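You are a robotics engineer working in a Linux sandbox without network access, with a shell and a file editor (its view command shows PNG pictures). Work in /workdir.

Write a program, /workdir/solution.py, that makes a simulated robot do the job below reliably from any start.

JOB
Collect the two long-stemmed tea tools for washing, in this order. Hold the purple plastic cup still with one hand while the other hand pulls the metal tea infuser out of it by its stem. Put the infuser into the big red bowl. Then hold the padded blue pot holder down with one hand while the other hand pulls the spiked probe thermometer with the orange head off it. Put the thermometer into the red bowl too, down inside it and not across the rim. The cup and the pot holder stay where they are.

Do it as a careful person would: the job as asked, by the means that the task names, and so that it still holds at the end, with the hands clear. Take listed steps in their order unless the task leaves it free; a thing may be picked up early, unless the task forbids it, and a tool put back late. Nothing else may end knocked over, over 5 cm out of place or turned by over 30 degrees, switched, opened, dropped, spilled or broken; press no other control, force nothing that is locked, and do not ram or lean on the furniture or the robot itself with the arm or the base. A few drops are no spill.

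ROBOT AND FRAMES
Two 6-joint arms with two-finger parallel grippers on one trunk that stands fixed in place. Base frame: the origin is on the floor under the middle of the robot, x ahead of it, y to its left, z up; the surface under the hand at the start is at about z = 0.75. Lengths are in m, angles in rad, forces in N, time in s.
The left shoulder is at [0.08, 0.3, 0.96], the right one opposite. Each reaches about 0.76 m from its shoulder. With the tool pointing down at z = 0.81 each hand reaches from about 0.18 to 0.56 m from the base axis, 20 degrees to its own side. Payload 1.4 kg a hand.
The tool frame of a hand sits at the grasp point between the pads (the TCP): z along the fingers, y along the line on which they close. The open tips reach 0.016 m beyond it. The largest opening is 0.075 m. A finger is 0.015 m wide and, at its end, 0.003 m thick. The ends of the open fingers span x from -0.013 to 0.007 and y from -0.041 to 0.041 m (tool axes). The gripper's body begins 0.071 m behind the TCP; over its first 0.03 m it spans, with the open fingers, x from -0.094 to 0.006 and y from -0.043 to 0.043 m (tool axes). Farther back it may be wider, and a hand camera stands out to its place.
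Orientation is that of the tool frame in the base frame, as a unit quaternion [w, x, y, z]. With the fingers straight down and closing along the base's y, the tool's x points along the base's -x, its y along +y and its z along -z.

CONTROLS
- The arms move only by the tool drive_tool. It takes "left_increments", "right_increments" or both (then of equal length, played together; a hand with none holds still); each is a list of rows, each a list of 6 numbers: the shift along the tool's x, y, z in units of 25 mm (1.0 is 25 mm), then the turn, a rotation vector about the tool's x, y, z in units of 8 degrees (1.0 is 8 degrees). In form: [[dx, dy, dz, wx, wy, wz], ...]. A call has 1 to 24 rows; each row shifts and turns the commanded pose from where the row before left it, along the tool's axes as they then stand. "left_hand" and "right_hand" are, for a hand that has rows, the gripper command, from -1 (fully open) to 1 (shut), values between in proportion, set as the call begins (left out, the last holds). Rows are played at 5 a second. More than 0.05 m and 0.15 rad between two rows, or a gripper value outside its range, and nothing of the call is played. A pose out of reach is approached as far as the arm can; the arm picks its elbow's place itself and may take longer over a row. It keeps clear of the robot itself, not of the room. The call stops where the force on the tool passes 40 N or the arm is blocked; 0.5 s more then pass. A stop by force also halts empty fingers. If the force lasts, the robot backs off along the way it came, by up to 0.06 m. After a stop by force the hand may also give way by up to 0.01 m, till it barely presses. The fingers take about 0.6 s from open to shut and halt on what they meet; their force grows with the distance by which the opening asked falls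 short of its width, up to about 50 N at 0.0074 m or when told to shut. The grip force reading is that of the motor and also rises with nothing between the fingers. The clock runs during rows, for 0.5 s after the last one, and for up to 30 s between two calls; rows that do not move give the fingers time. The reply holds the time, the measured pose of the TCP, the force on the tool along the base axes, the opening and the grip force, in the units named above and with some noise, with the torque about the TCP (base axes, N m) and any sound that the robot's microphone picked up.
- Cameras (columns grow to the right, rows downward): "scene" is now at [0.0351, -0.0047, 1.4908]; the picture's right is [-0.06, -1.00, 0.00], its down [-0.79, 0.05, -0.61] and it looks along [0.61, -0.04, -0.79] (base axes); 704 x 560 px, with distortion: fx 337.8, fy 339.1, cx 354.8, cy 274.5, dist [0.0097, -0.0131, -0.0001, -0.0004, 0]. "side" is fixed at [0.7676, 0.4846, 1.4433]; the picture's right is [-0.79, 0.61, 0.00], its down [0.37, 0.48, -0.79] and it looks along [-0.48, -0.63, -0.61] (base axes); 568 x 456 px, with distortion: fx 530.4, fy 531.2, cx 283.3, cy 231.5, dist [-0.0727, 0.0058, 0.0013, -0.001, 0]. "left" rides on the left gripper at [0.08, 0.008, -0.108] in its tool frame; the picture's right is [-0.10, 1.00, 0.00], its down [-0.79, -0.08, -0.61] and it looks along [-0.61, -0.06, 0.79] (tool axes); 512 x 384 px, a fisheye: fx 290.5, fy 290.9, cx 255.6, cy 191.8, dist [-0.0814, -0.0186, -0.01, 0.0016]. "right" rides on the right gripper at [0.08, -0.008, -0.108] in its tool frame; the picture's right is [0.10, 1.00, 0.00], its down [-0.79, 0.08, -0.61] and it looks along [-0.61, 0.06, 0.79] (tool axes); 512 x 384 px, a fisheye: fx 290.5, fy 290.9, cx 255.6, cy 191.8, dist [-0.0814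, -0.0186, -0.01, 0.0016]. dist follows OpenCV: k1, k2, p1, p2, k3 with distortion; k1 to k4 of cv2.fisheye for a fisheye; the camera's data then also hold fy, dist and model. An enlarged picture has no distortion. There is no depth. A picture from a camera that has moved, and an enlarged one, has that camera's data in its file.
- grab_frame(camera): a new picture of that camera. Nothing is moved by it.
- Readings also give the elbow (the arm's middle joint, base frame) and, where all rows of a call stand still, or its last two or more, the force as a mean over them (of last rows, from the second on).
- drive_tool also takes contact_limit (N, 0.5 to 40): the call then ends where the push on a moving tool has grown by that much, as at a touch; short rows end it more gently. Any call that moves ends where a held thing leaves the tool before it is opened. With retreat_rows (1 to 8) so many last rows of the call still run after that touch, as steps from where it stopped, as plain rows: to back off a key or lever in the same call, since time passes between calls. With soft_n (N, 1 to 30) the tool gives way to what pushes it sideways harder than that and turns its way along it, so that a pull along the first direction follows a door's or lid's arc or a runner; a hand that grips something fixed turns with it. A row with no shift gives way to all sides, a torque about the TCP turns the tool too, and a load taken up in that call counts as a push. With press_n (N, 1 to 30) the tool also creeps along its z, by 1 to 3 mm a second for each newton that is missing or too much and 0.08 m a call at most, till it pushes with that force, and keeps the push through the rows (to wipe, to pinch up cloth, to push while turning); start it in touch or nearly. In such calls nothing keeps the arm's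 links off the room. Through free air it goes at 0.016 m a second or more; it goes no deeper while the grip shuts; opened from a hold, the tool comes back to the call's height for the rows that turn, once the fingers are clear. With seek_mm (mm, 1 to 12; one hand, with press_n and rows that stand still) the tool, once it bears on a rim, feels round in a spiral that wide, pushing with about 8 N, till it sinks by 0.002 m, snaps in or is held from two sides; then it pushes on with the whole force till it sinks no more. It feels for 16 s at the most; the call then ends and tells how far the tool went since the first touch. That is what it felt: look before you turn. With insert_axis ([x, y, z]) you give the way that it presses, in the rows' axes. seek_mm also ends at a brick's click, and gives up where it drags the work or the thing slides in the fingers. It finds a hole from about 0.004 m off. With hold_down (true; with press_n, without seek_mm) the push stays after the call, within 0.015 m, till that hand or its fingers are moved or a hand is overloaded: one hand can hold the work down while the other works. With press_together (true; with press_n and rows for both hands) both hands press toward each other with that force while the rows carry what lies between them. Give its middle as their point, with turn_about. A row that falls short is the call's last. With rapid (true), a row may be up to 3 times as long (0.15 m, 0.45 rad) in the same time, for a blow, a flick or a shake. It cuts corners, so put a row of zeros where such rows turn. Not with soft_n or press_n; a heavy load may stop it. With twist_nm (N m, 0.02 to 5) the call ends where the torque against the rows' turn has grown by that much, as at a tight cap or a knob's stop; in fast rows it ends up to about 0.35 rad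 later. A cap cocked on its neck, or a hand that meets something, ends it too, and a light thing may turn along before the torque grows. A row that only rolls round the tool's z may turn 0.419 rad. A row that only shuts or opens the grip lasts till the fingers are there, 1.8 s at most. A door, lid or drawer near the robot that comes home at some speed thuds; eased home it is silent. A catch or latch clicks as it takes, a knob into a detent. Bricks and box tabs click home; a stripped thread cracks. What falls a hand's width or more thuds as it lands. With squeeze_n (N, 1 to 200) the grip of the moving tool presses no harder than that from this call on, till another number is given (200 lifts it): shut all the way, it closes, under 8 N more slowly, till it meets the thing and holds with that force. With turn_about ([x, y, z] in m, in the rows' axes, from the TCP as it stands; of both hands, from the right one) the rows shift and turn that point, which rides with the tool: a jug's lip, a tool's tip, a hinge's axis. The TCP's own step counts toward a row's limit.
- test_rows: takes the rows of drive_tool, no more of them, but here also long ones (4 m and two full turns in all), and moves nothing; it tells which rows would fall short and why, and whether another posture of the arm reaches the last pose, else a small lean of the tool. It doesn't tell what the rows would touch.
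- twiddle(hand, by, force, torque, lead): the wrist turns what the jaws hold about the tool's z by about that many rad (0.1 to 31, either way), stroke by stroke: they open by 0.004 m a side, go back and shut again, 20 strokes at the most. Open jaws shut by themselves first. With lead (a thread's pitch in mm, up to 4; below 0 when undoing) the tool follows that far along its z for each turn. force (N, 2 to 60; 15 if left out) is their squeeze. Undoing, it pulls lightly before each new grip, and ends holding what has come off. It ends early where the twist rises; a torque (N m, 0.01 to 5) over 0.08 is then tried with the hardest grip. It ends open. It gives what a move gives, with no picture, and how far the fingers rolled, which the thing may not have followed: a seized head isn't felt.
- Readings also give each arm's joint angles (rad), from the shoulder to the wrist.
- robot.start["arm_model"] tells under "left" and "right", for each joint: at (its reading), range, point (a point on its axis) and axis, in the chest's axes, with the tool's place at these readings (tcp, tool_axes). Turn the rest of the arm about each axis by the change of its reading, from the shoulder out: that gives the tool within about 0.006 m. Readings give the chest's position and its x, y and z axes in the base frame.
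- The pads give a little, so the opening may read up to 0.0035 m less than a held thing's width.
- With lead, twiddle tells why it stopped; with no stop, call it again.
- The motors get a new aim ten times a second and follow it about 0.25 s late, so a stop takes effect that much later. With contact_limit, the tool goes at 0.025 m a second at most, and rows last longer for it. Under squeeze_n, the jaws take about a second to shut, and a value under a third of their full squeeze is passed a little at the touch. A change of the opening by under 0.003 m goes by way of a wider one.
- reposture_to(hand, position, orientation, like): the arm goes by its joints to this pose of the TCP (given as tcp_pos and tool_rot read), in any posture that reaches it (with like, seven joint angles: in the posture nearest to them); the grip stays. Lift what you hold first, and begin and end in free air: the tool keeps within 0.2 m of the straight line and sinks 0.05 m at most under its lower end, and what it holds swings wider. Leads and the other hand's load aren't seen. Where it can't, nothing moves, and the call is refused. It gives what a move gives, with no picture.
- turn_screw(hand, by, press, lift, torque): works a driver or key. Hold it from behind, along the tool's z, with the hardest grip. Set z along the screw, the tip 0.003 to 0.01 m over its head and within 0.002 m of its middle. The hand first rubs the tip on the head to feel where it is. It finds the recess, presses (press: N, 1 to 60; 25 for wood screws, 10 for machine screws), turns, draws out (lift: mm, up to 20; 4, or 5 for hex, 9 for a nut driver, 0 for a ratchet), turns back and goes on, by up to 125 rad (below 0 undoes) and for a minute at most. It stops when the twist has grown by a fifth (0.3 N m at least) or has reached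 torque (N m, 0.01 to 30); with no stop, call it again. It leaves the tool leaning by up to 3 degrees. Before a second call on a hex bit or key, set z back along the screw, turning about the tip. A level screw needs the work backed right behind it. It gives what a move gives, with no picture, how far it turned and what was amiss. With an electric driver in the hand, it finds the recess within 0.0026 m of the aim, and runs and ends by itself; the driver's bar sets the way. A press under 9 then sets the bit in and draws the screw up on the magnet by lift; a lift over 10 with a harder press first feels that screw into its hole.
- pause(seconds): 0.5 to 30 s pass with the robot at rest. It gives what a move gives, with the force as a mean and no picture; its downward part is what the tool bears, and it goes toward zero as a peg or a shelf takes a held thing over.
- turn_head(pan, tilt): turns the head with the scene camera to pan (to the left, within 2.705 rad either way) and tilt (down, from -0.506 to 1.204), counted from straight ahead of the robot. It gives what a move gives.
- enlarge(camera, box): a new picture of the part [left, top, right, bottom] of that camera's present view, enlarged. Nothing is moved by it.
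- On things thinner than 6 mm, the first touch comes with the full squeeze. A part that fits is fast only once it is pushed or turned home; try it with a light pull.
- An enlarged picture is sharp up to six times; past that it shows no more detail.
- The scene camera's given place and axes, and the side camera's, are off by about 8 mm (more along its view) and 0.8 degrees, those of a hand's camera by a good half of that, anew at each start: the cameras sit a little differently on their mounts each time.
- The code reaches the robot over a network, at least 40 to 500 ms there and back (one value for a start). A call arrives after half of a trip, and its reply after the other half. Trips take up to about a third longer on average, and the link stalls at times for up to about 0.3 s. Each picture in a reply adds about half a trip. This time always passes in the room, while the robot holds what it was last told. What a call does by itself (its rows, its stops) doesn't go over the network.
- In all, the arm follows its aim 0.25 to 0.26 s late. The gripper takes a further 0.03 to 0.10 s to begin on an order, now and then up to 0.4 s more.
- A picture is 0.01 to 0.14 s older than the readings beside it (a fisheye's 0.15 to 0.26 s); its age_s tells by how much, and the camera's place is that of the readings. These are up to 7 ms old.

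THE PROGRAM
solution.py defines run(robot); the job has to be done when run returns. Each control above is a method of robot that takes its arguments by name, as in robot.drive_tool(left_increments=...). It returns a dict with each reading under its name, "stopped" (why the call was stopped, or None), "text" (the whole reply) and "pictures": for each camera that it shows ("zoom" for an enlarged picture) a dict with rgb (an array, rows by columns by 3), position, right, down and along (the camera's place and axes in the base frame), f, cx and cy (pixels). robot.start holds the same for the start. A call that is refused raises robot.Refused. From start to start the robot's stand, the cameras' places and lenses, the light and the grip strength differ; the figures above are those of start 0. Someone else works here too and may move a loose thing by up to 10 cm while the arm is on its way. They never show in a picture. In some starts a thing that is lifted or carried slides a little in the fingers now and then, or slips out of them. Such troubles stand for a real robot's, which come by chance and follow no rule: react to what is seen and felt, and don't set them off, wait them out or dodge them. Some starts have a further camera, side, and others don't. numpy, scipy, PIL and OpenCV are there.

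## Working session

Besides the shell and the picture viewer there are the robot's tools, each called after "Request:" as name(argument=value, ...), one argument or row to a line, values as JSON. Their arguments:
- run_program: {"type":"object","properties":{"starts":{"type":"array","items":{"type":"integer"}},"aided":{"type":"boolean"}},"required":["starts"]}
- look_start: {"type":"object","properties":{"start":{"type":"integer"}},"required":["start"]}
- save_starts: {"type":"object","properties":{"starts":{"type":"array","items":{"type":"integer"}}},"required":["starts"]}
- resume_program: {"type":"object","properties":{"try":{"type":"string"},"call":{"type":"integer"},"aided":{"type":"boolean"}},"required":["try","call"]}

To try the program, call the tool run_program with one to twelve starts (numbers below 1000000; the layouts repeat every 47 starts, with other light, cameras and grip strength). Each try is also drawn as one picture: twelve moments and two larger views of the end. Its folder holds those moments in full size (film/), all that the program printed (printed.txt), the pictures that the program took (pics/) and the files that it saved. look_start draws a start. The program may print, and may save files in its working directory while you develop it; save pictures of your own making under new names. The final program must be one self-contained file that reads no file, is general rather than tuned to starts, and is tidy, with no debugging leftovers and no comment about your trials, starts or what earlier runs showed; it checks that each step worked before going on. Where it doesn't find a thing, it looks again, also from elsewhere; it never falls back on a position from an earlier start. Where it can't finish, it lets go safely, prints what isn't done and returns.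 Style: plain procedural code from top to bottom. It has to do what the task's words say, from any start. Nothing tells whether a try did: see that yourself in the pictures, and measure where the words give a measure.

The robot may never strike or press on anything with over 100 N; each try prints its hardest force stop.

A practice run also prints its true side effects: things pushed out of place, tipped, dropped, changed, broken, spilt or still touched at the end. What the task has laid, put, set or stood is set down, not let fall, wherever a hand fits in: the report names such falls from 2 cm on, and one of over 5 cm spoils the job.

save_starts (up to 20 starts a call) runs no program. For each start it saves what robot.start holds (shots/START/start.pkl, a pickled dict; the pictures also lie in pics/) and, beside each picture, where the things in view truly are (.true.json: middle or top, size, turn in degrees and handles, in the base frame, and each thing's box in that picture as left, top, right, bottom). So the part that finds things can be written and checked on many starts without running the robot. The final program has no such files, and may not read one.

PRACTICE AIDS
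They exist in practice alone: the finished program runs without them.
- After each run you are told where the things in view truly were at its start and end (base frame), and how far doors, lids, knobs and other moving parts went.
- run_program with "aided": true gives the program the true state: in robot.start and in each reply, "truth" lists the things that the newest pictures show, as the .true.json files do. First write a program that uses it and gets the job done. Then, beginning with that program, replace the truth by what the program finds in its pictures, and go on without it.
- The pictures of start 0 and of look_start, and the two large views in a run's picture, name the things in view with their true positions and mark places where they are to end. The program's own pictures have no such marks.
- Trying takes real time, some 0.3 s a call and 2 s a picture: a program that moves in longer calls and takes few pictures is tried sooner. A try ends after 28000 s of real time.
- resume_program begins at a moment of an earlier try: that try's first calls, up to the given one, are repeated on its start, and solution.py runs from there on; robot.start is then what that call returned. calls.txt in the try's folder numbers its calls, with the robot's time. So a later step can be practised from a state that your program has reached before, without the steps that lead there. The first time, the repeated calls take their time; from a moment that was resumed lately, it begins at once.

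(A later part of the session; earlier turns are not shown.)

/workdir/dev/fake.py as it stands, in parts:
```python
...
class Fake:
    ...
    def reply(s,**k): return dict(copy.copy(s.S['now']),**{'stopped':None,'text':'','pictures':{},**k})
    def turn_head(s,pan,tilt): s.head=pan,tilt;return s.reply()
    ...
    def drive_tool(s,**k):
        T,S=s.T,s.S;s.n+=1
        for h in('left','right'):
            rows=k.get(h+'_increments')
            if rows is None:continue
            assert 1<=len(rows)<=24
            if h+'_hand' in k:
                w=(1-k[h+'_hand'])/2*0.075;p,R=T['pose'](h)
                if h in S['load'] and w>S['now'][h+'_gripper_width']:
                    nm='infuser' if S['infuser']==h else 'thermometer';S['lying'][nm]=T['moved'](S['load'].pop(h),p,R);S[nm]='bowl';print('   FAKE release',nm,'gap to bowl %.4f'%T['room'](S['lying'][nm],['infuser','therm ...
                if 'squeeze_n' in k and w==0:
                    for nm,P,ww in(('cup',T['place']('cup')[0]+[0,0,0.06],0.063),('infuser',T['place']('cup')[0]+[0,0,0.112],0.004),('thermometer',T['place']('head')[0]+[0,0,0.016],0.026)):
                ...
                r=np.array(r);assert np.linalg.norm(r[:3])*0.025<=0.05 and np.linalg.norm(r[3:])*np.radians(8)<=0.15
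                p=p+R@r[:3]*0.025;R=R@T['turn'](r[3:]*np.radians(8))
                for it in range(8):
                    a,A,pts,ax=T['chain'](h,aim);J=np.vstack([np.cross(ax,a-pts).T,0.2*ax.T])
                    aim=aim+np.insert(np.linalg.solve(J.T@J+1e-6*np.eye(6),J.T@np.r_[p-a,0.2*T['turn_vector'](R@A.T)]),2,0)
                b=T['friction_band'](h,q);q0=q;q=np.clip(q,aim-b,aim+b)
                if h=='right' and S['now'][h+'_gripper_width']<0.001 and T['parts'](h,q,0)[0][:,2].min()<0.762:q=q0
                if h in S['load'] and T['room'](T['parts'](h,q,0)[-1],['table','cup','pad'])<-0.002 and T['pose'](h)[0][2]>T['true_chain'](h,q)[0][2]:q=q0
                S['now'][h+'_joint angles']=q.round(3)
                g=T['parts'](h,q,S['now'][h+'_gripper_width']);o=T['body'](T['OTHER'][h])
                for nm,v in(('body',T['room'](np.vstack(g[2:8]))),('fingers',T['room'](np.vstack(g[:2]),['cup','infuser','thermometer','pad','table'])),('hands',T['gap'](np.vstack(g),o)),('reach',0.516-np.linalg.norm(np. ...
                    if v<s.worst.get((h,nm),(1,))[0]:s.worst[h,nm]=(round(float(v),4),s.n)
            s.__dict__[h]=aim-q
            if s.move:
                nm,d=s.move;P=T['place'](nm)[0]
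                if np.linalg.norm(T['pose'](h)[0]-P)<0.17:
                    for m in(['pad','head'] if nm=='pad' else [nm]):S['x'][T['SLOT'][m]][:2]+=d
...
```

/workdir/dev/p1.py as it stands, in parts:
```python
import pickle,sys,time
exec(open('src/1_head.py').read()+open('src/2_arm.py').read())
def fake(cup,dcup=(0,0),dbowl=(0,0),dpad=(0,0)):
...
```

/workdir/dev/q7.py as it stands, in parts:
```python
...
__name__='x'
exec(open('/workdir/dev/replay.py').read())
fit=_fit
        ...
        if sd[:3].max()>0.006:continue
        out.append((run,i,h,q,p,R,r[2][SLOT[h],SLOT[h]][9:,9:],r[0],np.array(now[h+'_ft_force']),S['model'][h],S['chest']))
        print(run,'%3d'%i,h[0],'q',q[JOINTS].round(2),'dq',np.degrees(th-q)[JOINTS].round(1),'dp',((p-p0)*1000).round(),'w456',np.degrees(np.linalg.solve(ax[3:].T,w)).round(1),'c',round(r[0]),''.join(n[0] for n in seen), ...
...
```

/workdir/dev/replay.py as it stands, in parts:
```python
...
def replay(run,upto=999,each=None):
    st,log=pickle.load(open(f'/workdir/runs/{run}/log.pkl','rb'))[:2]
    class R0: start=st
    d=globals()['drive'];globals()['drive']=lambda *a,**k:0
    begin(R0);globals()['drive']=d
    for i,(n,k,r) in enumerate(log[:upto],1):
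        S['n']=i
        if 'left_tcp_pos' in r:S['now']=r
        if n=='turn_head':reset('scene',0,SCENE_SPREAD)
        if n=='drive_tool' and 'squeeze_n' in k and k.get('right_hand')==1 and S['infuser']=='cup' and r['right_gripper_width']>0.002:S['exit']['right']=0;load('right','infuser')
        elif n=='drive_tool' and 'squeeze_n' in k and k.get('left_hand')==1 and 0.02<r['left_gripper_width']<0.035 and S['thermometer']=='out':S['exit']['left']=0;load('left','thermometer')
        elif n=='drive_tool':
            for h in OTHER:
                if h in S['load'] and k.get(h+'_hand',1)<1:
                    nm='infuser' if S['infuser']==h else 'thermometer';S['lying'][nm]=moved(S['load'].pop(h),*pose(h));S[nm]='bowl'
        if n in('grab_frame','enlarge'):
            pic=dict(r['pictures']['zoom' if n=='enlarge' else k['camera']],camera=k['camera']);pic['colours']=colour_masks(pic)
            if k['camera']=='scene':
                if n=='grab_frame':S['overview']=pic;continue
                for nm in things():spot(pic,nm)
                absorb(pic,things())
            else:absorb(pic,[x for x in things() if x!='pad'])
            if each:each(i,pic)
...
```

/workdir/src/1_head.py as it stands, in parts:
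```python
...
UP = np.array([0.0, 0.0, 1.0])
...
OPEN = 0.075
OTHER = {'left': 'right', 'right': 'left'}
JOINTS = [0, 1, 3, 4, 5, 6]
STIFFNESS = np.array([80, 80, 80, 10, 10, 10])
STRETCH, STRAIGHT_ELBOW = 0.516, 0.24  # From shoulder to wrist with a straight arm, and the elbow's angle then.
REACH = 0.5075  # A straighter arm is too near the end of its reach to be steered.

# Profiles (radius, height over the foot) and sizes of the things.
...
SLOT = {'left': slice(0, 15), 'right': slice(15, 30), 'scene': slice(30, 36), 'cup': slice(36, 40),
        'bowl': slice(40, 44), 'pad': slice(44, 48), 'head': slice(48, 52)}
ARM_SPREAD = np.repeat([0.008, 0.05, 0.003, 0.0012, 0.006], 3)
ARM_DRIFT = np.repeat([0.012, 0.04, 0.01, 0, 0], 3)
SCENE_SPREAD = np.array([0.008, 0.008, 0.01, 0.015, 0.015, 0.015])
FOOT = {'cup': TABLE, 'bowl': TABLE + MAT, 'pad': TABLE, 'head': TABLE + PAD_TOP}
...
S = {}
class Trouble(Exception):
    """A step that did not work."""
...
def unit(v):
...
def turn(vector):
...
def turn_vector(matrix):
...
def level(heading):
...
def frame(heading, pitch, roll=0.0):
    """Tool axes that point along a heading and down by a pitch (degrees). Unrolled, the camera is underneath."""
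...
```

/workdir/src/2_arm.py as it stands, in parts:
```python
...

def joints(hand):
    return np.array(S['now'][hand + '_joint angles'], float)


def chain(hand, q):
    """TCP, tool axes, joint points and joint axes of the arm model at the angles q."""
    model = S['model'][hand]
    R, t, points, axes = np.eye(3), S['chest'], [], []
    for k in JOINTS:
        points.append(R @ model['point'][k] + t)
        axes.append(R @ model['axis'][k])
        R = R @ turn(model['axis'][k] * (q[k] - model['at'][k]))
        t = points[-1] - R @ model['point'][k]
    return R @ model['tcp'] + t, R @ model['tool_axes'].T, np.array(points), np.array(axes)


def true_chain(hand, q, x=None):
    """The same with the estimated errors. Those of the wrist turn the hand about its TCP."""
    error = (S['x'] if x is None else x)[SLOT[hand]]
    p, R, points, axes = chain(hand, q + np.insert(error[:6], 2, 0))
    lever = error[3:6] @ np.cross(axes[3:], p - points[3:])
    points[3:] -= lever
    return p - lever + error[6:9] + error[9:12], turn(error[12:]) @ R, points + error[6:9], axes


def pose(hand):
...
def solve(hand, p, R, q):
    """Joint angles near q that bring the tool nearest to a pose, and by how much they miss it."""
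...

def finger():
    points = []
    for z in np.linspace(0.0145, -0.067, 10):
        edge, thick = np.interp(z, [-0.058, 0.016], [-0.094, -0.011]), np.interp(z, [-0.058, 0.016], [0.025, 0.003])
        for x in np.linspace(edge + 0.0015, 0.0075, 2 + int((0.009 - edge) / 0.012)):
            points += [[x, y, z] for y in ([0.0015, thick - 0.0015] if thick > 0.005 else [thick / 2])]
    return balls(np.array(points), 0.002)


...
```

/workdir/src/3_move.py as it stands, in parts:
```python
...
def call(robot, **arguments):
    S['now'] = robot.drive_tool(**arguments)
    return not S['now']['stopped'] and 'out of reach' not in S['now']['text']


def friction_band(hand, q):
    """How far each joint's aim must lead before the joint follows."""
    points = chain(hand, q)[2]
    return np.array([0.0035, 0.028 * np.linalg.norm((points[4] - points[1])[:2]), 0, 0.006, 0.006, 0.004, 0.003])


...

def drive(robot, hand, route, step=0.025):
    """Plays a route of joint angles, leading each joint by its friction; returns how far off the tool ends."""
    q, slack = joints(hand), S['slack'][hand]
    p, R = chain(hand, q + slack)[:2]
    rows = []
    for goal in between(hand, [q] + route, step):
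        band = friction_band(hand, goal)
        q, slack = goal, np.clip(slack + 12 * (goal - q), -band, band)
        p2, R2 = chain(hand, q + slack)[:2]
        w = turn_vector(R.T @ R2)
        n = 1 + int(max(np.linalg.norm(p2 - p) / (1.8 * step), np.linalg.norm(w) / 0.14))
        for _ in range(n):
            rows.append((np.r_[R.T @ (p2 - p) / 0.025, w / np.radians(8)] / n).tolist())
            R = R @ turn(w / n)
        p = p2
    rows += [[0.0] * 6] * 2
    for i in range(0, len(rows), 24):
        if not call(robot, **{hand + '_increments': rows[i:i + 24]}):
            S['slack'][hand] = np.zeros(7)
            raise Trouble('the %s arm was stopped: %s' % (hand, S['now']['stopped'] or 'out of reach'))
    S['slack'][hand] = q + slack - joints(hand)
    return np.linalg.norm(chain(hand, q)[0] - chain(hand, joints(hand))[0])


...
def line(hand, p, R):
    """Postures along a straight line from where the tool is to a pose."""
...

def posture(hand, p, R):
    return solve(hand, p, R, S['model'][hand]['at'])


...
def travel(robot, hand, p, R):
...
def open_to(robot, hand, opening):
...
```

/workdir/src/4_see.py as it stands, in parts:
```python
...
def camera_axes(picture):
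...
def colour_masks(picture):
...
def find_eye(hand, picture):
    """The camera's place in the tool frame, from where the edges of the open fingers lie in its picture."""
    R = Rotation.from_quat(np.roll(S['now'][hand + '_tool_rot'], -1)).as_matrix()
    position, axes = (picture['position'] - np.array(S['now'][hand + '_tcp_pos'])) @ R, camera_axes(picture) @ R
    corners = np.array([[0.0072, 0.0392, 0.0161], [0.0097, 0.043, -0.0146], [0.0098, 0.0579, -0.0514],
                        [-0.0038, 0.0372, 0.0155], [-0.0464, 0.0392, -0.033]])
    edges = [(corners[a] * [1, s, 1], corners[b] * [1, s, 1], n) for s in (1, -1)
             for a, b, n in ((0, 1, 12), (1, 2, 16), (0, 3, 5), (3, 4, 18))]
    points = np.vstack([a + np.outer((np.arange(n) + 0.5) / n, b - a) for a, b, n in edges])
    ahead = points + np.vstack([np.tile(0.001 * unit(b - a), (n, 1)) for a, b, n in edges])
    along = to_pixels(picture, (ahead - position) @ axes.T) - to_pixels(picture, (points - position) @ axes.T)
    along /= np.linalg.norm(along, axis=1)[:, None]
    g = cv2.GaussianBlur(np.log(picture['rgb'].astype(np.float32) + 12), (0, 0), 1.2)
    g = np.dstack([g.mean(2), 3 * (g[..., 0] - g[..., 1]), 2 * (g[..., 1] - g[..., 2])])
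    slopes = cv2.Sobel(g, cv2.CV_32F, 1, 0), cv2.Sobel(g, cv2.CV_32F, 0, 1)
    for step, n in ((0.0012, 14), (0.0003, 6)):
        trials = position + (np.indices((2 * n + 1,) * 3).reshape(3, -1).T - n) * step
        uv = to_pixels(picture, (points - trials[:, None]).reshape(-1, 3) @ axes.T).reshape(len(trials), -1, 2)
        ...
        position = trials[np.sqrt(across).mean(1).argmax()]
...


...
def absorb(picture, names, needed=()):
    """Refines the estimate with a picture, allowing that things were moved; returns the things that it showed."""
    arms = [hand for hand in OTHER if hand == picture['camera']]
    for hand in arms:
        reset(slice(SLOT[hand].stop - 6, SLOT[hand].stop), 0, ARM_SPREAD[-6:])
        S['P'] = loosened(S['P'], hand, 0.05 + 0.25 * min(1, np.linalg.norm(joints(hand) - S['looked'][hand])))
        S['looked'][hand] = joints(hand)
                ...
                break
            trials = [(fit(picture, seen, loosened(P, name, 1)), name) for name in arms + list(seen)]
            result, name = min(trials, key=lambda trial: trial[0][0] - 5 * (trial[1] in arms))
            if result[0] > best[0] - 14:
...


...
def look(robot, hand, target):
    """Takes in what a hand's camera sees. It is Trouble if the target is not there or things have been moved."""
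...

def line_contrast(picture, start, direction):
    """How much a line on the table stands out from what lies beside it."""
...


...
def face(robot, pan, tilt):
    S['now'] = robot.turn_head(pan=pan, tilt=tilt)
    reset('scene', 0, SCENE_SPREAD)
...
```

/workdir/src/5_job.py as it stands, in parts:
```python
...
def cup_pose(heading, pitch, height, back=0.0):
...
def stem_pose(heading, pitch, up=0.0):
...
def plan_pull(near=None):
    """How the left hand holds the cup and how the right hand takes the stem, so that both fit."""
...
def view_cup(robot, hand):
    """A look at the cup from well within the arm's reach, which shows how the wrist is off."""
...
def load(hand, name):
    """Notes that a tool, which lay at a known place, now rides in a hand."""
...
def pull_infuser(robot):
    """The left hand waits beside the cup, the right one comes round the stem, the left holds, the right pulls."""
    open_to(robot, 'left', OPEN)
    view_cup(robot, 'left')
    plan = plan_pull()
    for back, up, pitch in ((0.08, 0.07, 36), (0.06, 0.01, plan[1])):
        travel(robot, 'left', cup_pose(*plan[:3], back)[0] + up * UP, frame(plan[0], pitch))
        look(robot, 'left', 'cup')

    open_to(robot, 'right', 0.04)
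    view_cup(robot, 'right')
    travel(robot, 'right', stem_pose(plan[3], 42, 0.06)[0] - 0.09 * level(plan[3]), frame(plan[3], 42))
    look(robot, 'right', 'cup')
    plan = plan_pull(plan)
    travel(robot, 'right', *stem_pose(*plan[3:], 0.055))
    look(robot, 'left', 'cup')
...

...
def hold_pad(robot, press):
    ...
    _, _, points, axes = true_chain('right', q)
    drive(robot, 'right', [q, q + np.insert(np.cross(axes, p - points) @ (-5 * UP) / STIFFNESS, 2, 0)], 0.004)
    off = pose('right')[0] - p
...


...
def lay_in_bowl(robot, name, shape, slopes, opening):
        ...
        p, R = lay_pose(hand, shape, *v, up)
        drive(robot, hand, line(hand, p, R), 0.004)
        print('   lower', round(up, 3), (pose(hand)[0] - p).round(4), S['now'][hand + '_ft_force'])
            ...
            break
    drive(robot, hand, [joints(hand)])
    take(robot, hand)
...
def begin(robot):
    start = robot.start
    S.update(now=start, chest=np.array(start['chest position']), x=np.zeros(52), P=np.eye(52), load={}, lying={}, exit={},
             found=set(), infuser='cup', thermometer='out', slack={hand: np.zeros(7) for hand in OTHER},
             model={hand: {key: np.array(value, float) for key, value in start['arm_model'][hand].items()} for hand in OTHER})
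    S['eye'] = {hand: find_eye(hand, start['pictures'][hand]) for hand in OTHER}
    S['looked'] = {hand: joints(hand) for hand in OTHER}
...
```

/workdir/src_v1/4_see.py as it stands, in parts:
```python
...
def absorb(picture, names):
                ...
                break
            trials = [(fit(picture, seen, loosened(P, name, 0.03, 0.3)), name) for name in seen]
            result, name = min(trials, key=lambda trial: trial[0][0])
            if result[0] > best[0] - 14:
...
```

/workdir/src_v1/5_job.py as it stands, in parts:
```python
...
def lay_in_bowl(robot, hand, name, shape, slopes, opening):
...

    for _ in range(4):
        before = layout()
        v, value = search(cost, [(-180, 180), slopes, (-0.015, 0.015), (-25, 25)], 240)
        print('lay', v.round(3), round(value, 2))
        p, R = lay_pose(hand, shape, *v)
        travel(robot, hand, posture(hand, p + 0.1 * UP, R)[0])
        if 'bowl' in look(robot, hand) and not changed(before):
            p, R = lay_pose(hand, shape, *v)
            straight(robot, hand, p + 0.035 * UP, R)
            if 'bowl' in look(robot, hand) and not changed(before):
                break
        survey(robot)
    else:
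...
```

```bash
cd /workdir && cat > dev/c2.py <<'EOF'
"""aim minus reading per joint after each call"""
import sys;A=sys.argv[1:];sys.argv=sys.argv[:1]
__name__='x'
exec(open('/workdir/dev/replay.py').read())
def rot(qq):return Rotation.from_quat(np.roll(qq,-1)).as_matrix()
def ik(h,p,R,q):
    q=q.copy()
    for it in range(60):
        a,B,pts,ax=chain(h,q);J=np.vstack([np.cross(ax,a-pts).T,0.2*ax.T]);e=np.r_[p-a,0.2*turn_vector(R@B.T)]
        q=q+np.insert(0.7*np.linalg.solve(J.T@J+1e-5*np.eye(6),J.T@e),2,0)
    return q
out=[]
for run in A:
    st,log,states=pickle.load(open(f'runs/{run}/log.pkl','rb'));S.clear();replay(run,0)
    cmd={h:[np.array(st[h+'_tcp_pos']),rot(st[h+'_tool_rot'])] for h in OTHER};last={h:(joints(h),joints(h),np.array(st[h+'_tcp_pos'])) for h in OTHER}
    for i,(n,k,r) in enumerate(log,1):
        if n!='drive_tool':continue
        for h in OTHER:
            rows=k.get(h+'_increments')
            if rows is None:continue
            p,R=cmd[h];p_=p
            for row in rows:
                row=np.array(row);p=p+R@row[:3]*0.025;R=R@turn(row[3:]*np.radians(8))
            m,M=np.array(r[h+'_tcp_pos']),rot(r[h+'_tool_rot'])
            if r['stopped']:p,R=m,M
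            cmd[h]=p,R;q=np.array(r[h+'_joint angles']);c,C,pts,ax=chain(h,q)
            qa=ik(h,p+c-m,R@M.T@C,q)
            d=dict(run=run,i=i,h=h,q=q[JOINTS],dq=(q-last[h][0])[JOINTS],daim=(qa-last[h][1])[JOINTS],lead=(qa-q)[JOINTS],off=p-m,dcmd=p-p_,dm=m-last[h][2],F=np.array(r[h+'_ft_force']),reach=np.linalg.norm((pts[4]-pts[1])[:2]),rows=len(rows),load=h in states[i-1]['load'])
            out.append(d);last[h]=q,qa,m
pickle.dump(out,open('dev/leads.pkl','wb'))
EOF
python3 dev/c2.py 013_start2 013_start4 011_start0 011_start1 && python3 - <<'EOF'
import pickle,numpy as np
np.set_printoptions(suppress=True,linewidth=200,precision=3)
o=pickle.load(open('/workdir/dev/leads.pkl','rb'))
f=lambda v:' '.join('%4d'%round(1000*x) for x in v)
for d in o:
    if d['h']=='right' and ((d['run']=='013_start4' and (17<d['i']<25 or 45<d['i']<65)) or (d['run']!='013_start4' and 15<d['i']<35)):
        print(d['run'][-1],'%3d'%d['i'],'q3 %.2f'%d['q'][2],'daim',f(d['daim'][:4]),'| dq',f(d['dq'][:4]),'| lead',f(d['lead']),'| dcmd',f(d['dcmd']),'dm',f(d['dm']),'off',f(d['off']),d['F'])
EOF
```

```text
2  16 q3 0.64 daim -198  617 -728   86 | dq -192  623 -743   82 | lead   -4   10   -6    4   -6   -7 | dcmd  126   33  -63 dm  129   38  -59 off    1   -2   -4 [-0.6  0.9  1. ]
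2  18 q3 0.82 daim   52  156  187 -951 | dq   46  150  183 -944 | lead    2   16   -1   -3  -10    0 | dcmd   22   92  -22 dm   26   88  -16 off   -3    1  -10 [1.  0.7 1.2]
2  20 q3 0.83 daim   -8   95    2 -110 | dq   -2   95    7 -105 | lead   -5   16   -6   -7   -6   -3 | dcmd    4   -3  -43 dm    0    0  -47 off    1   -2   -6 [-4.  -2.1  4.2]
2  22 q3 0.83 daim   19  -35   38  -35 | dq    9   -2    2  -12 | lead    6  -17   29  -30    6   -6 | dcmd   -4    9   14 dm    0    5    3 off   -2    2    5 [ 2.2  1.1 -0.5]
2  23 q3 0.86 daim    4  -17   19  -21 | dq    5   -9   29  -39 | lead    4  -26   19  -12    1   -5 | dcmd   -1    1    6 dm   -1    1   -1 off   -1    2   12 [ 6.7  3.8 -2. ]
2  24 q3 0.86 daim   -6   -8  -11   19 | dq    0  -12    2   11 | lead   -1  -22    6   -4   -1   -1 | dcmd    3   -3    7 dm    0    0    6 off    2    0   13 [-5.8 -3.9  0.1]
2  25 q3 0.86 daim   -1    0    1    0 | dq   -2    0    0    0 | lead    0  -22    7   -4    0    1 | dcmd    0    0    0 dm    0   -1    0 off    1    1   13 [ 4.8  3.1 -2.2]
2  31 q3 0.84 daim   -2   38  -19   12 | dq   -1    9  -19    7 | lead   -1    8    7    1   -4    0 | dcmd   -1   -2  -20 dm    2    0    1 off   -2   -1   -8 [-6.7 -4.1  2.4]
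2  32 q3 0.84 daim   -1    1   -3    3 | dq    0    2   -5    7 | lead   -2    7    8   -3   -5    0 | dcmd    0    0    0 dm    0    0    0 off   -2   -1   -8 [-3.9 -3.2  2.3]
2  34 q3 0.74 daim    8 -222  -97  277 | dq    3 -187  -93  279 | lead    3  -28    4   -5   -2    6 | dcmd   -4    2  140 dm   -3   -1  114 off   -3    2   18 [ 3.6  0.7 -2. ]
4  18 q3 0.74 daim   26  130  211 -985 | dq   23  109  234 -980 | lead    0   14    0  -16   -7   12 | dcmd   26   93   -9 dm   26   91   -5 off   -1    1   -6 [-5.  -3.1  0.7]
4  20 q3 0.76 daim   -7   86   23 -106 | dq   -4   89   19 -108 | lead   -2   11    4  -14    2    3 | dcmd    3   -3  -49 dm    2   -1  -48 off    1   -1   -7 [-3.1 -1.7  1.8]
4  22 q3 0.76 daim   17   22   -1  -28 | dq   12   15    6  -33 | lead    3   19   -3   -9    6   -3 | dcmd   -3    9  -11 dm   -2    6   -9 off   -1    1  -10 [-1.8 -0.8  2.5]
4  23 q3 0.76 daim   -5  -36   -6   -4 | dq   -1    0    0  -14 | lead   -1  -17   -9    0    3   -1 | dcmd    8   -2   26 dm    4   -1    2 off    4    1   15 [-1.6  0.3 -1.7]
4  24 q3 0.76 daim    0    0    1   -2 | dq    0    0    0    0 | lead   -1  -17   -8   -1    3   -1 | dcmd    0    0    0 dm    0    0    0 off    4    1   14 [ 1.2  0.7 -2.5]
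4  46 q3 0.79 daim   38   94  332 -1019 | dq   32   82  338 -1014 | lead    3   10   13  -20   -6    8 | dcmd   13   91  -32 dm   17   89  -27 off   -3    2   -8 [-0.1 -0.2  0.9]
4  48 q3 0.82 daim    0   88   19 -104 | dq    3   68   30 -127 | lead    0   30    2    3    6   -2 | dcmd    0   -1  -49 dm    0    3  -37 off   -3   -2  -20 [-5.3 -2.2  3.6]
4  50 q3 0.73 daim   15   35  -80   32 | dq   11   43  -84   29 | lead    4   22    6    6   15   -8 | dcmd    5    9    3 dm    5    8    1 off   -3   -1  -18 [-6.5 -3.8  2.4]
4  51 q3 0.74 daim   -8  -35   17  -17 | dq   -4   -5   11  -17 | lead    0   -9   12    6   21  -11 | dcmd    7   -3   18 dm    2   -2    1 off    2   -2   -1 [7.6 3.7 0. ]
4  52 q3 0.74 daim    7   -3  -20   19 | dq    5   -5   -2   21 | lead    2   -7   -6    5    9   -1 | dcmd   -1    4    7 dm   -1    1    0 off    2    1    6 [-0.8 -1.1 -1.5]
4  53 q3 0.75 daim    0   -1    0    4 | dq    0   -2    5   -4 | lead    2   -6  -11   13    3   -5 | dcmd    0    0    0 dm    1    0    0 off    1    1    6 [ 5.   1.8 -1.8]
4  60 q3 0.62 daim    6   85 -110   45 | dq    6   70 -131   72 | lead    2    9   10  -14    0    8 | dcmd    0    5  -18 dm    3    5   -5 off   -2    1   -8 [-5.8 -2.7  2. ]
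4  61 q3 0.63 daim   -8  -32   12  -20 | dq   -4   -7   16  -19 | lead   -2  -16    6  -15   -3    7 | dcmd    6   -2   20 dm    1   -1    2 off    2    0   11 [ 7.8  4.4 -2.9]
4  62 q3 0.64 daim    7   -2  -12   17 | dq    4   -9   10   -2 | lead    2   -9  -16    4   -6    2 | dcmd   -3    4    3 dm   -2    2    1 off    1    3   12 [ 2.1  0.6 -3. ]
4  63 q3 0.62 daim    0    1   -5    7 | dq    0    4  -17   15 | lead    2  -12   -4   -4   -7    0 | dcmd    0    0    0 dm    1    0    1 off    0    3   11 [-1.3 -1.1 -0.8]
0  16 q3 1.01 daim   83  105  245 -834 | dq   75  110  222 -819 | lead    4   14    4   -7   -6    4 | dcmd   13   84  -41 dm   18   81  -36 off   -3    3   -9 [ 0.5 -0.5  1.5]
0  18 q3 1.05 daim    5   84   43 -122 | dq    6   86   37 -115 | lead    4   13   10  -15    2    6 | dcmd   -1    1  -52 dm   -1    3  -51 off   -3    1  -10 [0.6 0.3 1.5]
0  20 q3 1.06 daim   12    9   15  -27 | dq   12   10   14  -33 | lead    4   12   11   -8    9   -6 | dcmd   -2    5   -9 dm   -3    6   -7 off   -2    0  -11 [ 0.5 -0.3  1.5]
0  21 q3 1.07 daim   -7  -32    3    8 | dq   -4   -2    5    5 | lead    0  -18    9   -5    7    1 | dcmd    5   -4   17 dm    1   -3   -2 off    1    0    8 [ 5.6  2.4 -1.2]
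0  22 q3 1.06 daim    7   -5  -13   -8 | dq    4   -3   -5    0 | lead    4  -20    1  -14    1    3 | dcmd    0    6   10 dm    0    3    4 off    2    3   15 [ 1.7  1.2 -1.1]
0  23 q3 1.06 daim    1   -1    0    2 | dq    1   -2    0    0 | lead    3  -19    0  -12    1    2 | dcmd    0    0    0 dm    0    0    1 off    2    3   14 [ 3.1  0.5 -2.6]
0  29 q3 1.08 daim  -10   -4   19    0 | dq   -5   -7   14   -9 | lead   -2  -17    5   -3   -2    2 | dcmd   -1   -6   -4 dm    0   -3    1 off    1   -1    9 [ 6.5  2.8 -1.9]
0  30 q3 1.08 daim    0   -1    5   -9 | dq    0    0    0    0 | lead   -1  -18   10  -12   -1    7 | dcmd    0    0    0 dm    0    0    0 off    1    0    9 [ 5.6  2.5 -0.2]
0  32 q3 0.91 daim    0 -155 -193  349 | dq   -1 -153 -170  334 | lead   -1  -20  -12    3    0    6 | dcmd   -1    0  122 dm   -1   -1  114 off    1    0   17 [-0.4  0.3 -2.9]
1  16 q3 0.59 daim   14  262   16 -770 | dq   14  273  -18 -749 | lead   -3   12   -3    1   -3   -5 | dcmd   31   60  -37 dm   32   61  -33 off    1   -1   -8 [2.  2.1 1.4]
1  18 q3 0.59 daim    7  100   10 -105 | dq    4  101    2 -100 | lead    1   11    5   -5    5   -2 | dcmd   -3    3  -54 dm   -2    2  -52 off   -1   -1   -9 [-5.6 -3.1  2.1]
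1  20 q3 0.59 daim    9   16    6  -14 | dq    5   17    2  -19 | lead    5   10    9    0    9   -9 | dcmd   -4    4  -11 dm   -2    2   -9 off   -2    1  -11 [-1.4 -0.5  2.4]
1  21 q3 0.59 daim    2  -32   10   -3 | dq    4   -1    3    5 | lead    2  -21   16   -8    2   -2 | dcmd    2    1   20 dm    0    1   -1 off    0    2   10 [ 3.5  1.2 -1.6]
1  22 q3 0.61 daim   -7  -15    4   -2 | dq   -4  -18   19   -8 | lead   -1  -19    0   -2   -2    3 | dcmd    2   -3    9 dm    1   -2    5 off    1    0   14 [ 8.9  4.8 -2.4]
1  23 q3 0.61 daim    0   -2    3   -4 | dq    0   -2    0   -7 | lead   -1  -19    3    1   -2    3 | dcmd    0    0    0 dm    1    0    2 off    1    0   12 [ 6.4  4.6 -2.6]
1  29 q3 0.65 daim    7  -10   24  -15 | dq    4  -15   37  -14 | lead    3  -14   -9   -1  -11   -4 | dcmd   -5    4    0 dm   -4    1   -2 off   -1    3   14 [ 7.6  4.4 -2.5]
1  30 q3 0.65 daim   -7   14   -2   -6 | dq   -4   -2   -3   -5 | lead    0    2   -9   -2   -5   -7 | dcmd    3   -4   -7 dm    2   -1    5 off    0    1    3 [-5.6 -3.6  0.7]
1  31 q3 0.63 daim   -1   -1    0   -1 | dq    0    3  -14    1 | lead   -1   -2    5   -4   -3   -2 | dcmd    0    0    0 dm    1    1    3 off    0    0    0 [-0.6  0.4  0.3]
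1  33 q3 0.61 daim    7 -221  -58  260 | dq    4 -214  -25  252 | lead    3   -9  -28    4   -1    4 | dcmd   -6    1  131 dm   -5   -2  113 off   -1    2   19 [16.4  8.4 -1.2]
```

```bash
cd /workdir && cat > dev/st.py <<'EOF'
"""load the program's state before a call of a logged try"""
import sys;_A=sys.argv;sys.argv=sys.argv[:1]
__name__='x'
exec(open('/workdir/dev/replay.py').read());sys.argv=_A
_cache={}
def state(run,call):
    if run not in _cache:_cache[run]=pickle.load(open(f'/workdir/runs/{run}/log.pkl','rb'))
    st,log,states=_cache[run];S.clear();S.update(_copy.deepcopy(states[call-1]));S['now']=st
    for n,k,r in log[:call-1]:
        if 'left_tcp_pos' in r:S['now']=r
    return log
def logged(run,call):
    n,k,r=_cache[run][1][call-1];pic=dict(r['pictures']['zoom' if n=='enlarge' else k['camera']],camera=k['camera']);pic['colours']=colour_masks(pic);return pic
EOF
grep plan_pull runs/013_start2/printed.txt; cat > /tmp/t.py <<'EOF'
exec(open('/workdir/dev/st.py').read())
log=state('013_start2',20)
print(pose('right')[0],joints('right'),S['slack']['right'])
R=pose('right')[1];p=np.array([0.61,0.142,0.866]);r=line('right',p,R)
print(np.array(r),true_chain('right',r[-1])[0])
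state('013_start2',21);print(pose('right')[0],joints('right'),S['slack']['right'],S['now']['right_tcp_pos'],chain('right',joints('right'))[0])
for c in range(17,27):
    state('013_start2',c);print(c,np.array(S['now']['right_tcp_pos']),(1000*(chain('right',joints('right'))[0]-S['now']['right_tcp_pos'])).round(1),S['slack']['right'])
EOF
python3 /tmp/t.py
```

```text
plan_pull [-85.308  26.702   0.064  81.665   9.   ] 0.37
plan_pull [-85.126  26.256   0.065  75.438   9.   ] 0.39
[0.607 0.143 0.902] [ 0.529  1.223  0.     0.822 -0.251  0.813 -0.185] [ 0.     0.003  0.    -0.001 -0.006 -0.004  0.003]
[[ 0.527  1.261  0.     0.819 -0.286  0.811 -0.186]
 [ 0.524  1.304  0.     0.807 -0.315  0.809 -0.187]] [0.61  0.142 0.866]
[0.607 0.143 0.854] [ 0.527  1.318  0.     0.829 -0.356  0.808 -0.187] [-0.004  0.     0.    -0.006 -0.006  0.    -0.003] [0.6098, 0.146, 0.8576] [0.61  0.146 0.857]
17 [0.584 0.058 0.921] [ 0.5 -0.6  0.2] [-0.004 -0.01   0.     0.006 -0.006 -0.001 -0.003]
18 [0.584 0.058 0.921] [ 0.5 -0.6  0.2] [-0.004 -0.01   0.     0.006 -0.006 -0.001 -0.003]
19 [0.61  0.146 0.904] [-0.5  0.5  0.7] [ 0.     0.003  0.    -0.001 -0.006 -0.004  0.003]
20 [0.61  0.146 0.904] [-0.5  0.5  0.7] [ 0.     0.003  0.    -0.001 -0.006 -0.004  0.003]
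21 [0.61  0.146 0.858] [-0.1 -0.2 -0.7] [-0.004  0.     0.    -0.006 -0.006  0.    -0.003]
22 [0.61  0.146 0.858] [-0.1 -0.2 -0.7] [-0.004  0.     0.    -0.006 -0.006  0.    -0.003]
23 [0.609 0.151 0.861] [ 0.1 -0.5 -1.3] [ 0.004 -0.016  0.     0.006 -0.006  0.004 -0.003]
24 [0.608 0.152 0.86 ] [ 0.2 -0.1  0.3] [ 0.002 -0.016  0.    -0.002  0.006  0.001 -0.001]
25 [0.608 0.152 0.866] [-0.3  0.4  0. ] [-0.004 -0.011  0.    -0.006  0.006 -0.003  0.003]
26 [0.608 0.151 0.866] [ 0.1 -0.1 -0.2] [-0.004 -0.011  0.    -0.006  0.006 -0.003  0.003]
```

```bash
cd /workdir && cat > dev/q8.py <<'EOF'
exec(open('/workdir/dev/st.py').read())
from scipy.optimize import minimize
D=pickle.load(open('dev/poses.pkl','rb'));groups={}
for run,i,h,q,p,R,C,cost,F,model,chest in D:
    S['model']={h:model};S['chest']=chest
    p0,R0,pts,ax=chain(h,q);w=turn_vector(R@R0.T);d=np.linalg.solve(ax[3:].T,w)
    if np.linalg.norm(p-p0)>0.033 or np.abs(d).max()>0.14 or cost>45 or q[3]<0.47:continue
    J=np.vstack([np.cross(ax,p0-pts).T,ax.T]);Jw=J.copy();Jw[:3]=0;dq=(q-model['at'])[JOINTS]
    B={'off':J[:,:3],'wrist':Jw[:,3:],'wristlever':J[:,3:],'shift':np.eye(6)[:,:3],'gain':J[:,:3]*dq[:3],'gainpos':(J-Jw)[:,:3]*dq[:3],'wgain':Jw[:,3:]*dq[3:],'wgainlever':J[:,3:]*dq[3:],
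       'tool':np.vstack([R0,np.zeros((3,3))]),'toolturn':np.vstack([np.zeros((3,3)),R0]),'lin':np.vstack([np.kron(np.eye(3),(p0-chest-model['tcp'])[None]),np.zeros((3,9))]),'offw':Jw[:,:3]}
    groups.setdefault((run,h),[]).append((np.r_[p-p0,w],B,C,q))
names=list(B)
def nll(ls,use):
    s=dict(zip(use+['lp','lr'],np.exp(ls)));t=0
    for g in groups.values():
        y=np.concatenate([a[0] for a in g]);K=np.zeros((len(y),)*2)
        for n in use:
            M=np.vstack([a[1][n] for a in g]);K+=s[n]**2*M@M.T
        for k,a in enumerate(g):K[6*k:6*k+6,6*k:6*k+6]+=a[2]*0.3+np.diag([s['lp']**2]*3+[s['lr']**2]*3)
        t+=0.5*(y@np.linalg.solve(K,y)+np.linalg.slogdet(K)[1])
    return t
print(sum(len(g) for g in groups.values()),len(groups))
for use in (['wrist','off','shift'],['wrist','shift','gain'],['wrist','off','shift','gain'],['wrist','shift','lin'],['wrist','off','shift','gain','tool'],['wrist','off','shift','gain','wristlever'],['wrist','off','shift','gain','wgain'],['wrist','off','shift','gain','wgainlever'],names):
    r=minimize(nll,np.log([0.01]*len(use)+[0.001,0.003]),args=(use,),method='L-BFGS-B',bounds=[(-9,0)]*(len(use)+2))
    print(round(r.fun,1),dict(zip(use+['lp','lr'],np.exp(r.x).round(4).tolist())))
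EOF
python3 dev/q8.py
```

```text
95 10
-2603.7 {'wrist': 0.0298, 'off': 0.0217, 'shift': 0.0073, 'lp': 0.0021, 'lr': 0.0063}
-2544.5 {'wrist': 0.0425, 'shift': 0.0049, 'gain': 0.0091, 'lp': 0.0027, 'lr': 0.0071}
-2620.3 {'wrist': 0.0303, 'off': 0.0237, 'shift': 0.0074, 'gain': 0.009, 'lp': 0.0019, 'lr': 0.0056}
-2669.7 {'wrist': 0.043, 'shift': 0.0052, 'lin': 0.0196, 'lp': 0.0011, 'lr': 0.0067}
-2643.6 {'wrist': 0.0317, 'off': 0.0186, 'shift': 0.006, 'gain': 0.0075, 'tool': 0.0028, 'lp': 0.0016, 'lr': 0.0055}
-2706.1 {'wrist': 0.0245, 'off': 0.0104, 'shift': 0.0075, 'gain': 0.0064, 'wristlever': 0.0393, 'lp': 0.0011, 'lr': 0.0054}
-2641.7 {'wrist': 0.0303, 'off': 0.0219, 'shift': 0.0068, 'gain': 0.0092, 'wgain': 0.0124, 'lp': 0.0018, 'lr': 0.0043}
-2634.5 {'wrist': 0.0301, 'off': 0.0223, 'shift': 0.0068, 'gain': 0.0104, 'wgainlever': 0.0095, 'lp': 0.0018, 'lr': 0.0045}
-2748.7 {'off': 0.0058, 'wrist': 0.0097, 'wristlever': 0.0309, 'shift': 0.006, 'gain': 0.0037, 'gainpos': 0.0001, 'wgain': 0.0118, 'wgainlever': 0.0021, 'tool': 0.0018, 'toolturn': 0.0074, 'lin': 0.0114, 'offw': 0.0113, 'lp': 0.0008, 'lr': 0.0039}
```

```bash
cd /workdir && python3 - <<'EOF'
s=open('dev/q8.py').read()
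s=s.replace("    groups.setdefault","""    a0,_,pt0,ax0=chain(h,model['at']);Ja=J.copy();Ja[:3]-=np.cross(ax0,a0-pt0).T
    B.update(a123=Ja[:,:3],a456=Ja[:,3:],a1=Ja[:,:1],a2=Ja[:,1:2],a3=Ja[:,2:3],a4=Ja[:,3:4],a5=Ja[:,4:5],a6=Ja[:,5:6])
    groups.setdefault""")
s=s[:s.index("for use in (")]+"""for use in (['a123','a456','shift'],['a1','a2','a3','a4','a5','a6','shift'],['a123','a456','shift','wrist'],['a123','a456','shift','toolturn'],['a123','a456','shift','toolturn','tool'],['a123','a456','shift','toolturn','tool','gain','wgainlever'],['a123','a456','shift','toolturn','tool','gain','wgain'],['a123','a456','shift','toolturn','tool','gain','wgain','wgainlever','lin','wrist','offw']):
    r=minimize(nll,np.log([0.01]*len(use)+[0.001,0.003]),args=(use,),method='L-BFGS-B',bounds=[(-9,0)]*(len(use)+2))
    print(round(r.fun,1),dict(zip(use+['lp','lr'],np.exp(r.x).round(4).tolist())))
"""
open('dev/q8.py','w').write(s)
EOF
python3 dev/q8.py
```

```text
95 10
-2706.2 {'a123': 0.0093, 'a456': 0.0393, 'shift': 0.0019, 'lp': 0.0016, 'lr': 0.0061}
-2713.2 {'a1': 0.0087, 'a2': 0.011, 'a3': 0.0001, 'a4': 0.0509, 'a5': 0.0154, 'a6': 0.0429, 'shift': 0.0019, 'lp': 0.0016, 'lr': 0.0062}
-2722.8 {'a123': 0.0109, 'a456': 0.0401, 'shift': 0.0017, 'wrist': 0.0173, 'lp': 0.0013, 'lr': 0.0062}
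-2708.4 {'a123': 0.0096, 'a456': 0.0391, 'shift': 0.0019, 'toolturn': 0.0041, 'lp': 0.0015, 'lr': 0.0061}
-2720.8 {'a123': 0.0072, 'a456': 0.04, 'shift': 0.0015, 'toolturn': 0.0049, 'tool': 0.0017, 'lp': 0.0014, 'lr': 0.0061}
-2749.4 {'a123': 0.0075, 'a456': 0.0394, 'shift': 0.0015, 'toolturn': 0.0049, 'tool': 0.0011, 'gain': 0.0054, 'wgainlever': 0.0096, 'lp': 0.0013, 'lr': 0.0041}
-2758.5 {'a123': 0.0075, 'a456': 0.0394, 'shift': 0.0014, 'toolturn': 0.0058, 'tool': 0.0014, 'gain': 0.0048, 'wgain': 0.0119, 'lp': 0.0012, 'lr': 0.0041}
-2781.2 {'a123': 0.006, 'a456': 0.0386, 'shift': 0.0008, 'toolturn': 0.0063, 'tool': 0.0015, 'gain': 0.0032, 'wgain': 0.0105, 'wgainlever': 0.0039, 'lin': 0.0072, 'wrist': 0.0088, 'offw': 0.0025, 'lp': 0.0009, 'lr': 0.0039}
```

```bash
cd /workdir && python3 - <<'EOF'
def sub(f,a,b):
    s=open(f).read(); assert s.count(a)==1,(f,a,s.count(a)); open(f,'w').write(s.replace(a,b))
def cut(f,a,b,new):
    s=open(f).read(); i=s.index(a); j=s.index(b,i); open(f,'w').write(s[:i]+new+s[j:])
sub('src/1_head.py','''REACH = 0.5075  # A straighter arm is too near the end of its reach to be steered.
''','''LEAST_BEND = 0.6  # A straighter elbow is too near the end of the reach to be steered.
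''')
cut('src/1_head.py','ARM_SPREAD =','SCENE_SPREAD','''ARM_SPREAD = np.r_[0.01, 0.011, 0.008, 0.055, 0.025, 0.05, np.repeat([0.002, 0.0014, 0.005], 3)]
ARM_DRIFT = np.repeat([0.003, 0.008, 0.0015, 0, 0], 3)
''')
cut('src/2_arm.py','def joints(hand)','def chain','''def joints(hand):
    return S['joints'][hand].copy()


''')
cut('src/2_arm.py','def true_chain','def finger','''def jacobian(p, points, axes):
    return np.vstack([np.cross(axes, p - points).T, 0.2 * axes.T])


def read_pose(hand):
    return np.array(S['now'][hand + '_tcp_pos']), Rotation.from_quat(np.roll(S['now'][hand + '_tool_rot'], -1)).as_matrix()


def note(reply):
    """Takes over new readings. The tool's pose is read more finely than the joints, so it corrects them."""
    S['now'] = reply
    for hand in OTHER:
        q, (p, R) = np.array(reply[hand + '_joint angles'], float), read_pose(hand)
        at, axes_now, points, axes = chain(hand, q)
        J, error = jacobian(at, points, axes), np.r_[p - at, 0.2 * turn_vector(R @ axes_now.T)]
        S['joints'][hand] = q + np.insert(np.linalg.solve(J.T @ J + 1e-3 * np.eye(6), J.T @ error), 2, 0)


def base_shift(hand, error):
    """The readings are calibrated at the start pose: there, this shift makes up for the joints' offsets."""
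    return error[6:9] - S['levers'][hand] @ error[:6]


def true_chain(hand, q, x=None):
    error = (S['x'] if x is None else x)[SLOT[hand]]
    p, R, points, axes = chain(hand, q + np.insert(error[:6], 2, 0))
    shift = base_shift(hand, error) + error[9:12]
    return p + shift, turn(error[12:]) @ R, points + shift, axes


def pose(hand):
    return true_chain(hand, joints(hand))[:2]


def limits(hand, points):
    """The joints' usable ranges. The elbow must stay bent, truly and as read, and by about the same angle."""
    low, high = S['model'][hand]['range'].T + np.array([[0.06], [-0.06]])
    farther = base_shift(hand, S['x'][SLOT[hand]]) @ unit(points[3] - points[1])
    read = np.linspace(LEAST_BEND, 1.6, 400)
    true = STRAIGHT_ELBOW + 2 * np.arccos(np.minimum(1, np.cos((read - STRAIGHT_ELBOW) / 2) + farther / STRETCH))
    low[[2, 3, 5]] = 0, read[np.argmax((true > LEAST_BEND) & (np.abs(true - read) < 0.33))], 0.25
    high[[2, 4, 5]] = 0, 1.25, 2.9
    return low, high


def solve(hand, p, R, q):
    """Joint angles near q that bring the tool nearest to a pose, and by how much they miss it."""
    for _ in range(20):
        at, axes_now, points, axes = true_chain(hand, q)
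        low, high = limits(hand, points)
        error = np.r_[p - at, 0.2 * cv2.Rodrigues(R @ axes_now.T)[0][:, 0]]
        J = np.insert(jacobian(at, points, axes), 2, 0, axis=1)
        for _ in range(2):
            step = np.linalg.solve(J.T @ J + 1e-5 * np.eye(7), J.T @ error)
            J[:, ((q <= low + 0.004) & (step < 0)) | ((q >= high) & (step > 0))] = 0
        after = np.clip(q + step * min(1, 0.5 / (np.abs(step).max() + 1e-9)), low, high)
        if np.abs(after - q).max() < 5e-4:
            break
        q = after
    return q, np.linalg.norm(error)


def strain(hand, q):
    """Grows towards 1 for each joint that nears the end of its range."""
    low, high = limits(hand, true_chain(hand, q)[2])
    return np.exp(-np.minimum(q - low, high - q)[JOINTS] / 0.08).sum()


''')
sub('src/3_move.py',"S['now'] = robot.drive_tool(**arguments)","note(robot.drive_tool(**arguments))")
sub('src/3_move.py',"0.028 * np.linalg.norm","0.025 * np.linalg.norm")
cut('src/3_move.py',"    S['slack'][hand] = q + slack - joints(hand)","def line",'''    S['slack'][hand] = slack if free else q + slack - joints(hand)
    return np.linalg.norm(chain(hand, q)[0] - chain(hand, joints(hand))[0])


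''')
sub('src/3_move.py','''def drive(robot, hand, route, step=0.025):
    """Plays a route of joint angles, leading each joint by its friction; returns how far off the tool ends."""''','''def drive(robot, hand, route, step=0.025, free=True):
    """Plays a route of joint angles, leading each joint by its friction; returns how far off the tool ends.

    What the joints then lack is sag in free air, which later moves keep making up for; else it is a push to undo.
    """''')
cut('src/3_move.py',"    sag = 0\n","def posture",'''    for _ in range(4):
        route = line(hand, p, R)
        if np.linalg.norm(true_chain(hand, route[-1])[0] - p) > within + 0.006:
            raise Trouble('the %s hand cannot reach that far' % hand)
        miss = drive(robot, hand, route, step)
        if not within < miss < 0.03:
            break
    if miss > within + 0.004:
        raise Trouble('the %s hand did not get where it was sent' % hand)


''')
s=open('src/3_move.py').read()
import re
s=re.sub(r'\n +settle\(hand\)','',s);open('src/3_move.py','w').write(s)
s=open('src/5_job.py').read()
s=re.sub(r'\n +settle\(hand\)','',s);open('src/5_job.py','w').write(s)
sub('src/4_see.py','''    R = Rotation.from_quat(np.roll(S['now'][hand + '_tool_rot'], -1)).as_matrix()
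    position, axes = (picture['position'] - np.array(S['now'][hand + '_tcp_pos'])) @ R, camera_axes(picture) @ R
''','''    p, R = read_pose(hand)
    position, axes = (picture['position'] - p) @ R, camera_axes(picture) @ R
''')
sub('src/4_see.py',"S['now'] = robot.turn_head(pan=pan, tilt=tilt)","note(robot.turn_head(pan=pan, tilt=tilt))")
sub('src/4_see.py',"0.05 + 0.25 * min(1, np.linalg.norm(joints(hand) - S['looked'][hand])))","0.2 + 0.8 * min(1, np.linalg.norm(joints(hand) - S['looked'][hand])))")
sub('src/4_see.py','''for name in arms + list(seen)]
            result, name = min(trials, key=lambda trial: trial[0][0] - 5 * (trial[1] in arms))''','''for name in seen]
            result, name = min(trials, key=lambda trial: trial[0][0])''')
sub('src/4_see.py','''    arms = [hand for hand in OTHER if hand == picture['camera']]
    for hand in arms:
''','''    hand = picture['camera']
    if hand in OTHER:
''')
sub('src/5_job.py',"S.update(now=start, chest","S.update(joints={}, chest")
sub('src/5_job.py',"    S['eye'] = {hand: find_eye","""    note(start)
    S['levers'] = {hand: jacobian(p, points, axes)[:3] for hand in OTHER for p, _, points, axes in [chain(hand, joints(hand))]}
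    S['eye'] = {hand: find_eye""")
sub('src/5_job.py','''    for back, up, pitch in ((0.08, 0.07, 36), (0.06, 0.01, plan[1])):
        travel(robot, 'left', cup_pose(*plan[:3], back)[0] + up * UP, frame(plan[0], pitch))
        look(robot, 'left', 'cup')

    open_to(robot, 'right', 0.04)
    view_cup(robot, 'right')
    travel(robot, 'right', stem_pose(plan[3], 42, 0.06)[0] - 0.09 * level(plan[3]), frame(plan[3], 42))
    look(robot, 'right', 'cup')
    plan = plan_pull(plan)
''','''    p, R = cup_pose(*plan[:3], 0.06)
    travel(robot, 'left', p + 0.01 * UP, R)
    look(robot, 'left', 'cup')
    plan = plan_pull(plan)
''')
sub('src/5_job.py','''    open_to(robot, 'left', OPEN)
    view_cup(robot, 'left')
''','''    for hand, opening in (('right', 0.04), ('left', OPEN)):
        open_to(robot, hand, opening)
        view_cup(robot, hand)
''')
sub('src/5_job.py',"/ STIFFNESS, 2, 0)], 0.004)","/ STIFFNESS, 2, 0)], 0.004, free=False)")
sub('src/5_job.py',"drive(robot, hand, line(hand, p, R), 0.004)","drive(robot, hand, line(hand, p, R), 0.004, free=False)")
sub('src/5_job.py',"drive(robot, hand, [joints(hand)])","drive(robot, hand, [joints(hand)], free=False)")
EOF
grep -n "settle" src/*.py; sed -n 1,80p src/3_move.py
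```

```text
# ---------------------------------------------------------------- moving

def call(robot, **arguments):
    note(robot.drive_tool(**arguments))
    return not S['now']['stopped'] and 'out of reach' not in S['now']['text']


def friction_band(hand, q):
    """How far each joint's aim must lead before the joint follows."""
    points = chain(hand, q)[2]
    return np.array([0.0035, 0.025 * np.linalg.norm((points[4] - points[1])[:2]), 0, 0.006, 0.006, 0.004, 0.003])


def between(hand, route, step):
    """Joint angles along a route, at most a step of the tool apart."""
    path = []
    for a, b in zip(route, route[1:]):
        (p, R), (p2, R2) = chain(hand, a)[:2], chain(hand, b)[:2]
        span = max(np.linalg.norm(p2 - p), np.linalg.norm(turn_vector(R.T @ R2)) / 4, np.abs(b - a).max() / 8, 1e-6)
        path += list(np.linspace(a, b, int(np.ceil(span / step)) + 1)[1:])
    return path


def drive(robot, hand, route, step=0.025, free=True):
    """Plays a route of joint angles, leading each joint by its friction; returns how far off the tool ends.

    What the joints then lack is sag in free air, which later moves keep making up for; else it is a push to undo.
    """
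    q, slack = joints(hand), S['slack'][hand]
    p, R = chain(hand, q + slack)[:2]
    rows = []
    for goal in between(hand, [q] + route, step):
        band = friction_band(hand, goal)
        q, slack = goal, np.clip(slack + 12 * (goal - q), -band, band)
        p2, R2 = chain(hand, q + slack)[:2]
        w = turn_vector(R.T @ R2)
        n = 1 + int(max(np.linalg.norm(p2 - p) / (1.8 * step), np.linalg.norm(w) / 0.14))
        for _ in range(n):
            rows.append((np.r_[R.T @ (p2 - p) / 0.025, w / np.radians(8)] / n).tolist())
            R = R @ turn(w / n)
        p = p2
    rows += [[0.0] * 6] * 2
    for i in range(0, len(rows), 24):
        if not call(robot, **{hand + '_increments': rows[i:i + 24]}):
            S['slack'][hand] = np.zeros(7)
            raise Trouble('the %s arm was stopped: %s' % (hand, S['now']['stopped'] or 'out of reach'))
    S['slack'][hand] = slack if free else q + slack - joints(hand)
    return np.linalg.norm(chain(hand, q)[0] - chain(hand, joints(hand))[0])


def line(hand, p, R):
    """Postures along a straight line from where the tool is to a pose."""
    p0, R0 = pose(hand)
    w, route = turn_vector(R0.T @ R), [joints(hand)]
    for t in np.linspace(0, 1, 2 + int(np.linalg.norm(p - p0) / 0.02))[1:]:
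        route.append(solve(hand, p0 + t * (p - p0), R0 @ turn(t * w), route[-1])[0])
    return route[1:]


def straight(robot, hand, p, R, within=0.012, step=0.007):
    """Moves the tool along a line through free air and corrects until it is that near."""
    for _ in range(4):
        route = line(hand, p, R)
        if np.linalg.norm(true_chain(hand, route[-1])[0] - p) > within + 0.006:
            raise Trouble('the %s hand cannot reach that far' % hand)
        miss = drive(robot, hand, route, step)
        if not within < miss < 0.03:
            break
    if miss > within + 0.004:
        raise Trouble('the %s hand did not get where it was sent' % hand)


def posture(hand, p, R):
    return solve(hand, p, R, S['model'][hand]['at'])


def park_posture(hand):
    return posture(hand, np.array([0.34, 0.37 if hand == 'left' else -0.37, TABLE + 0.25]), frame(0, 75))[0]
```

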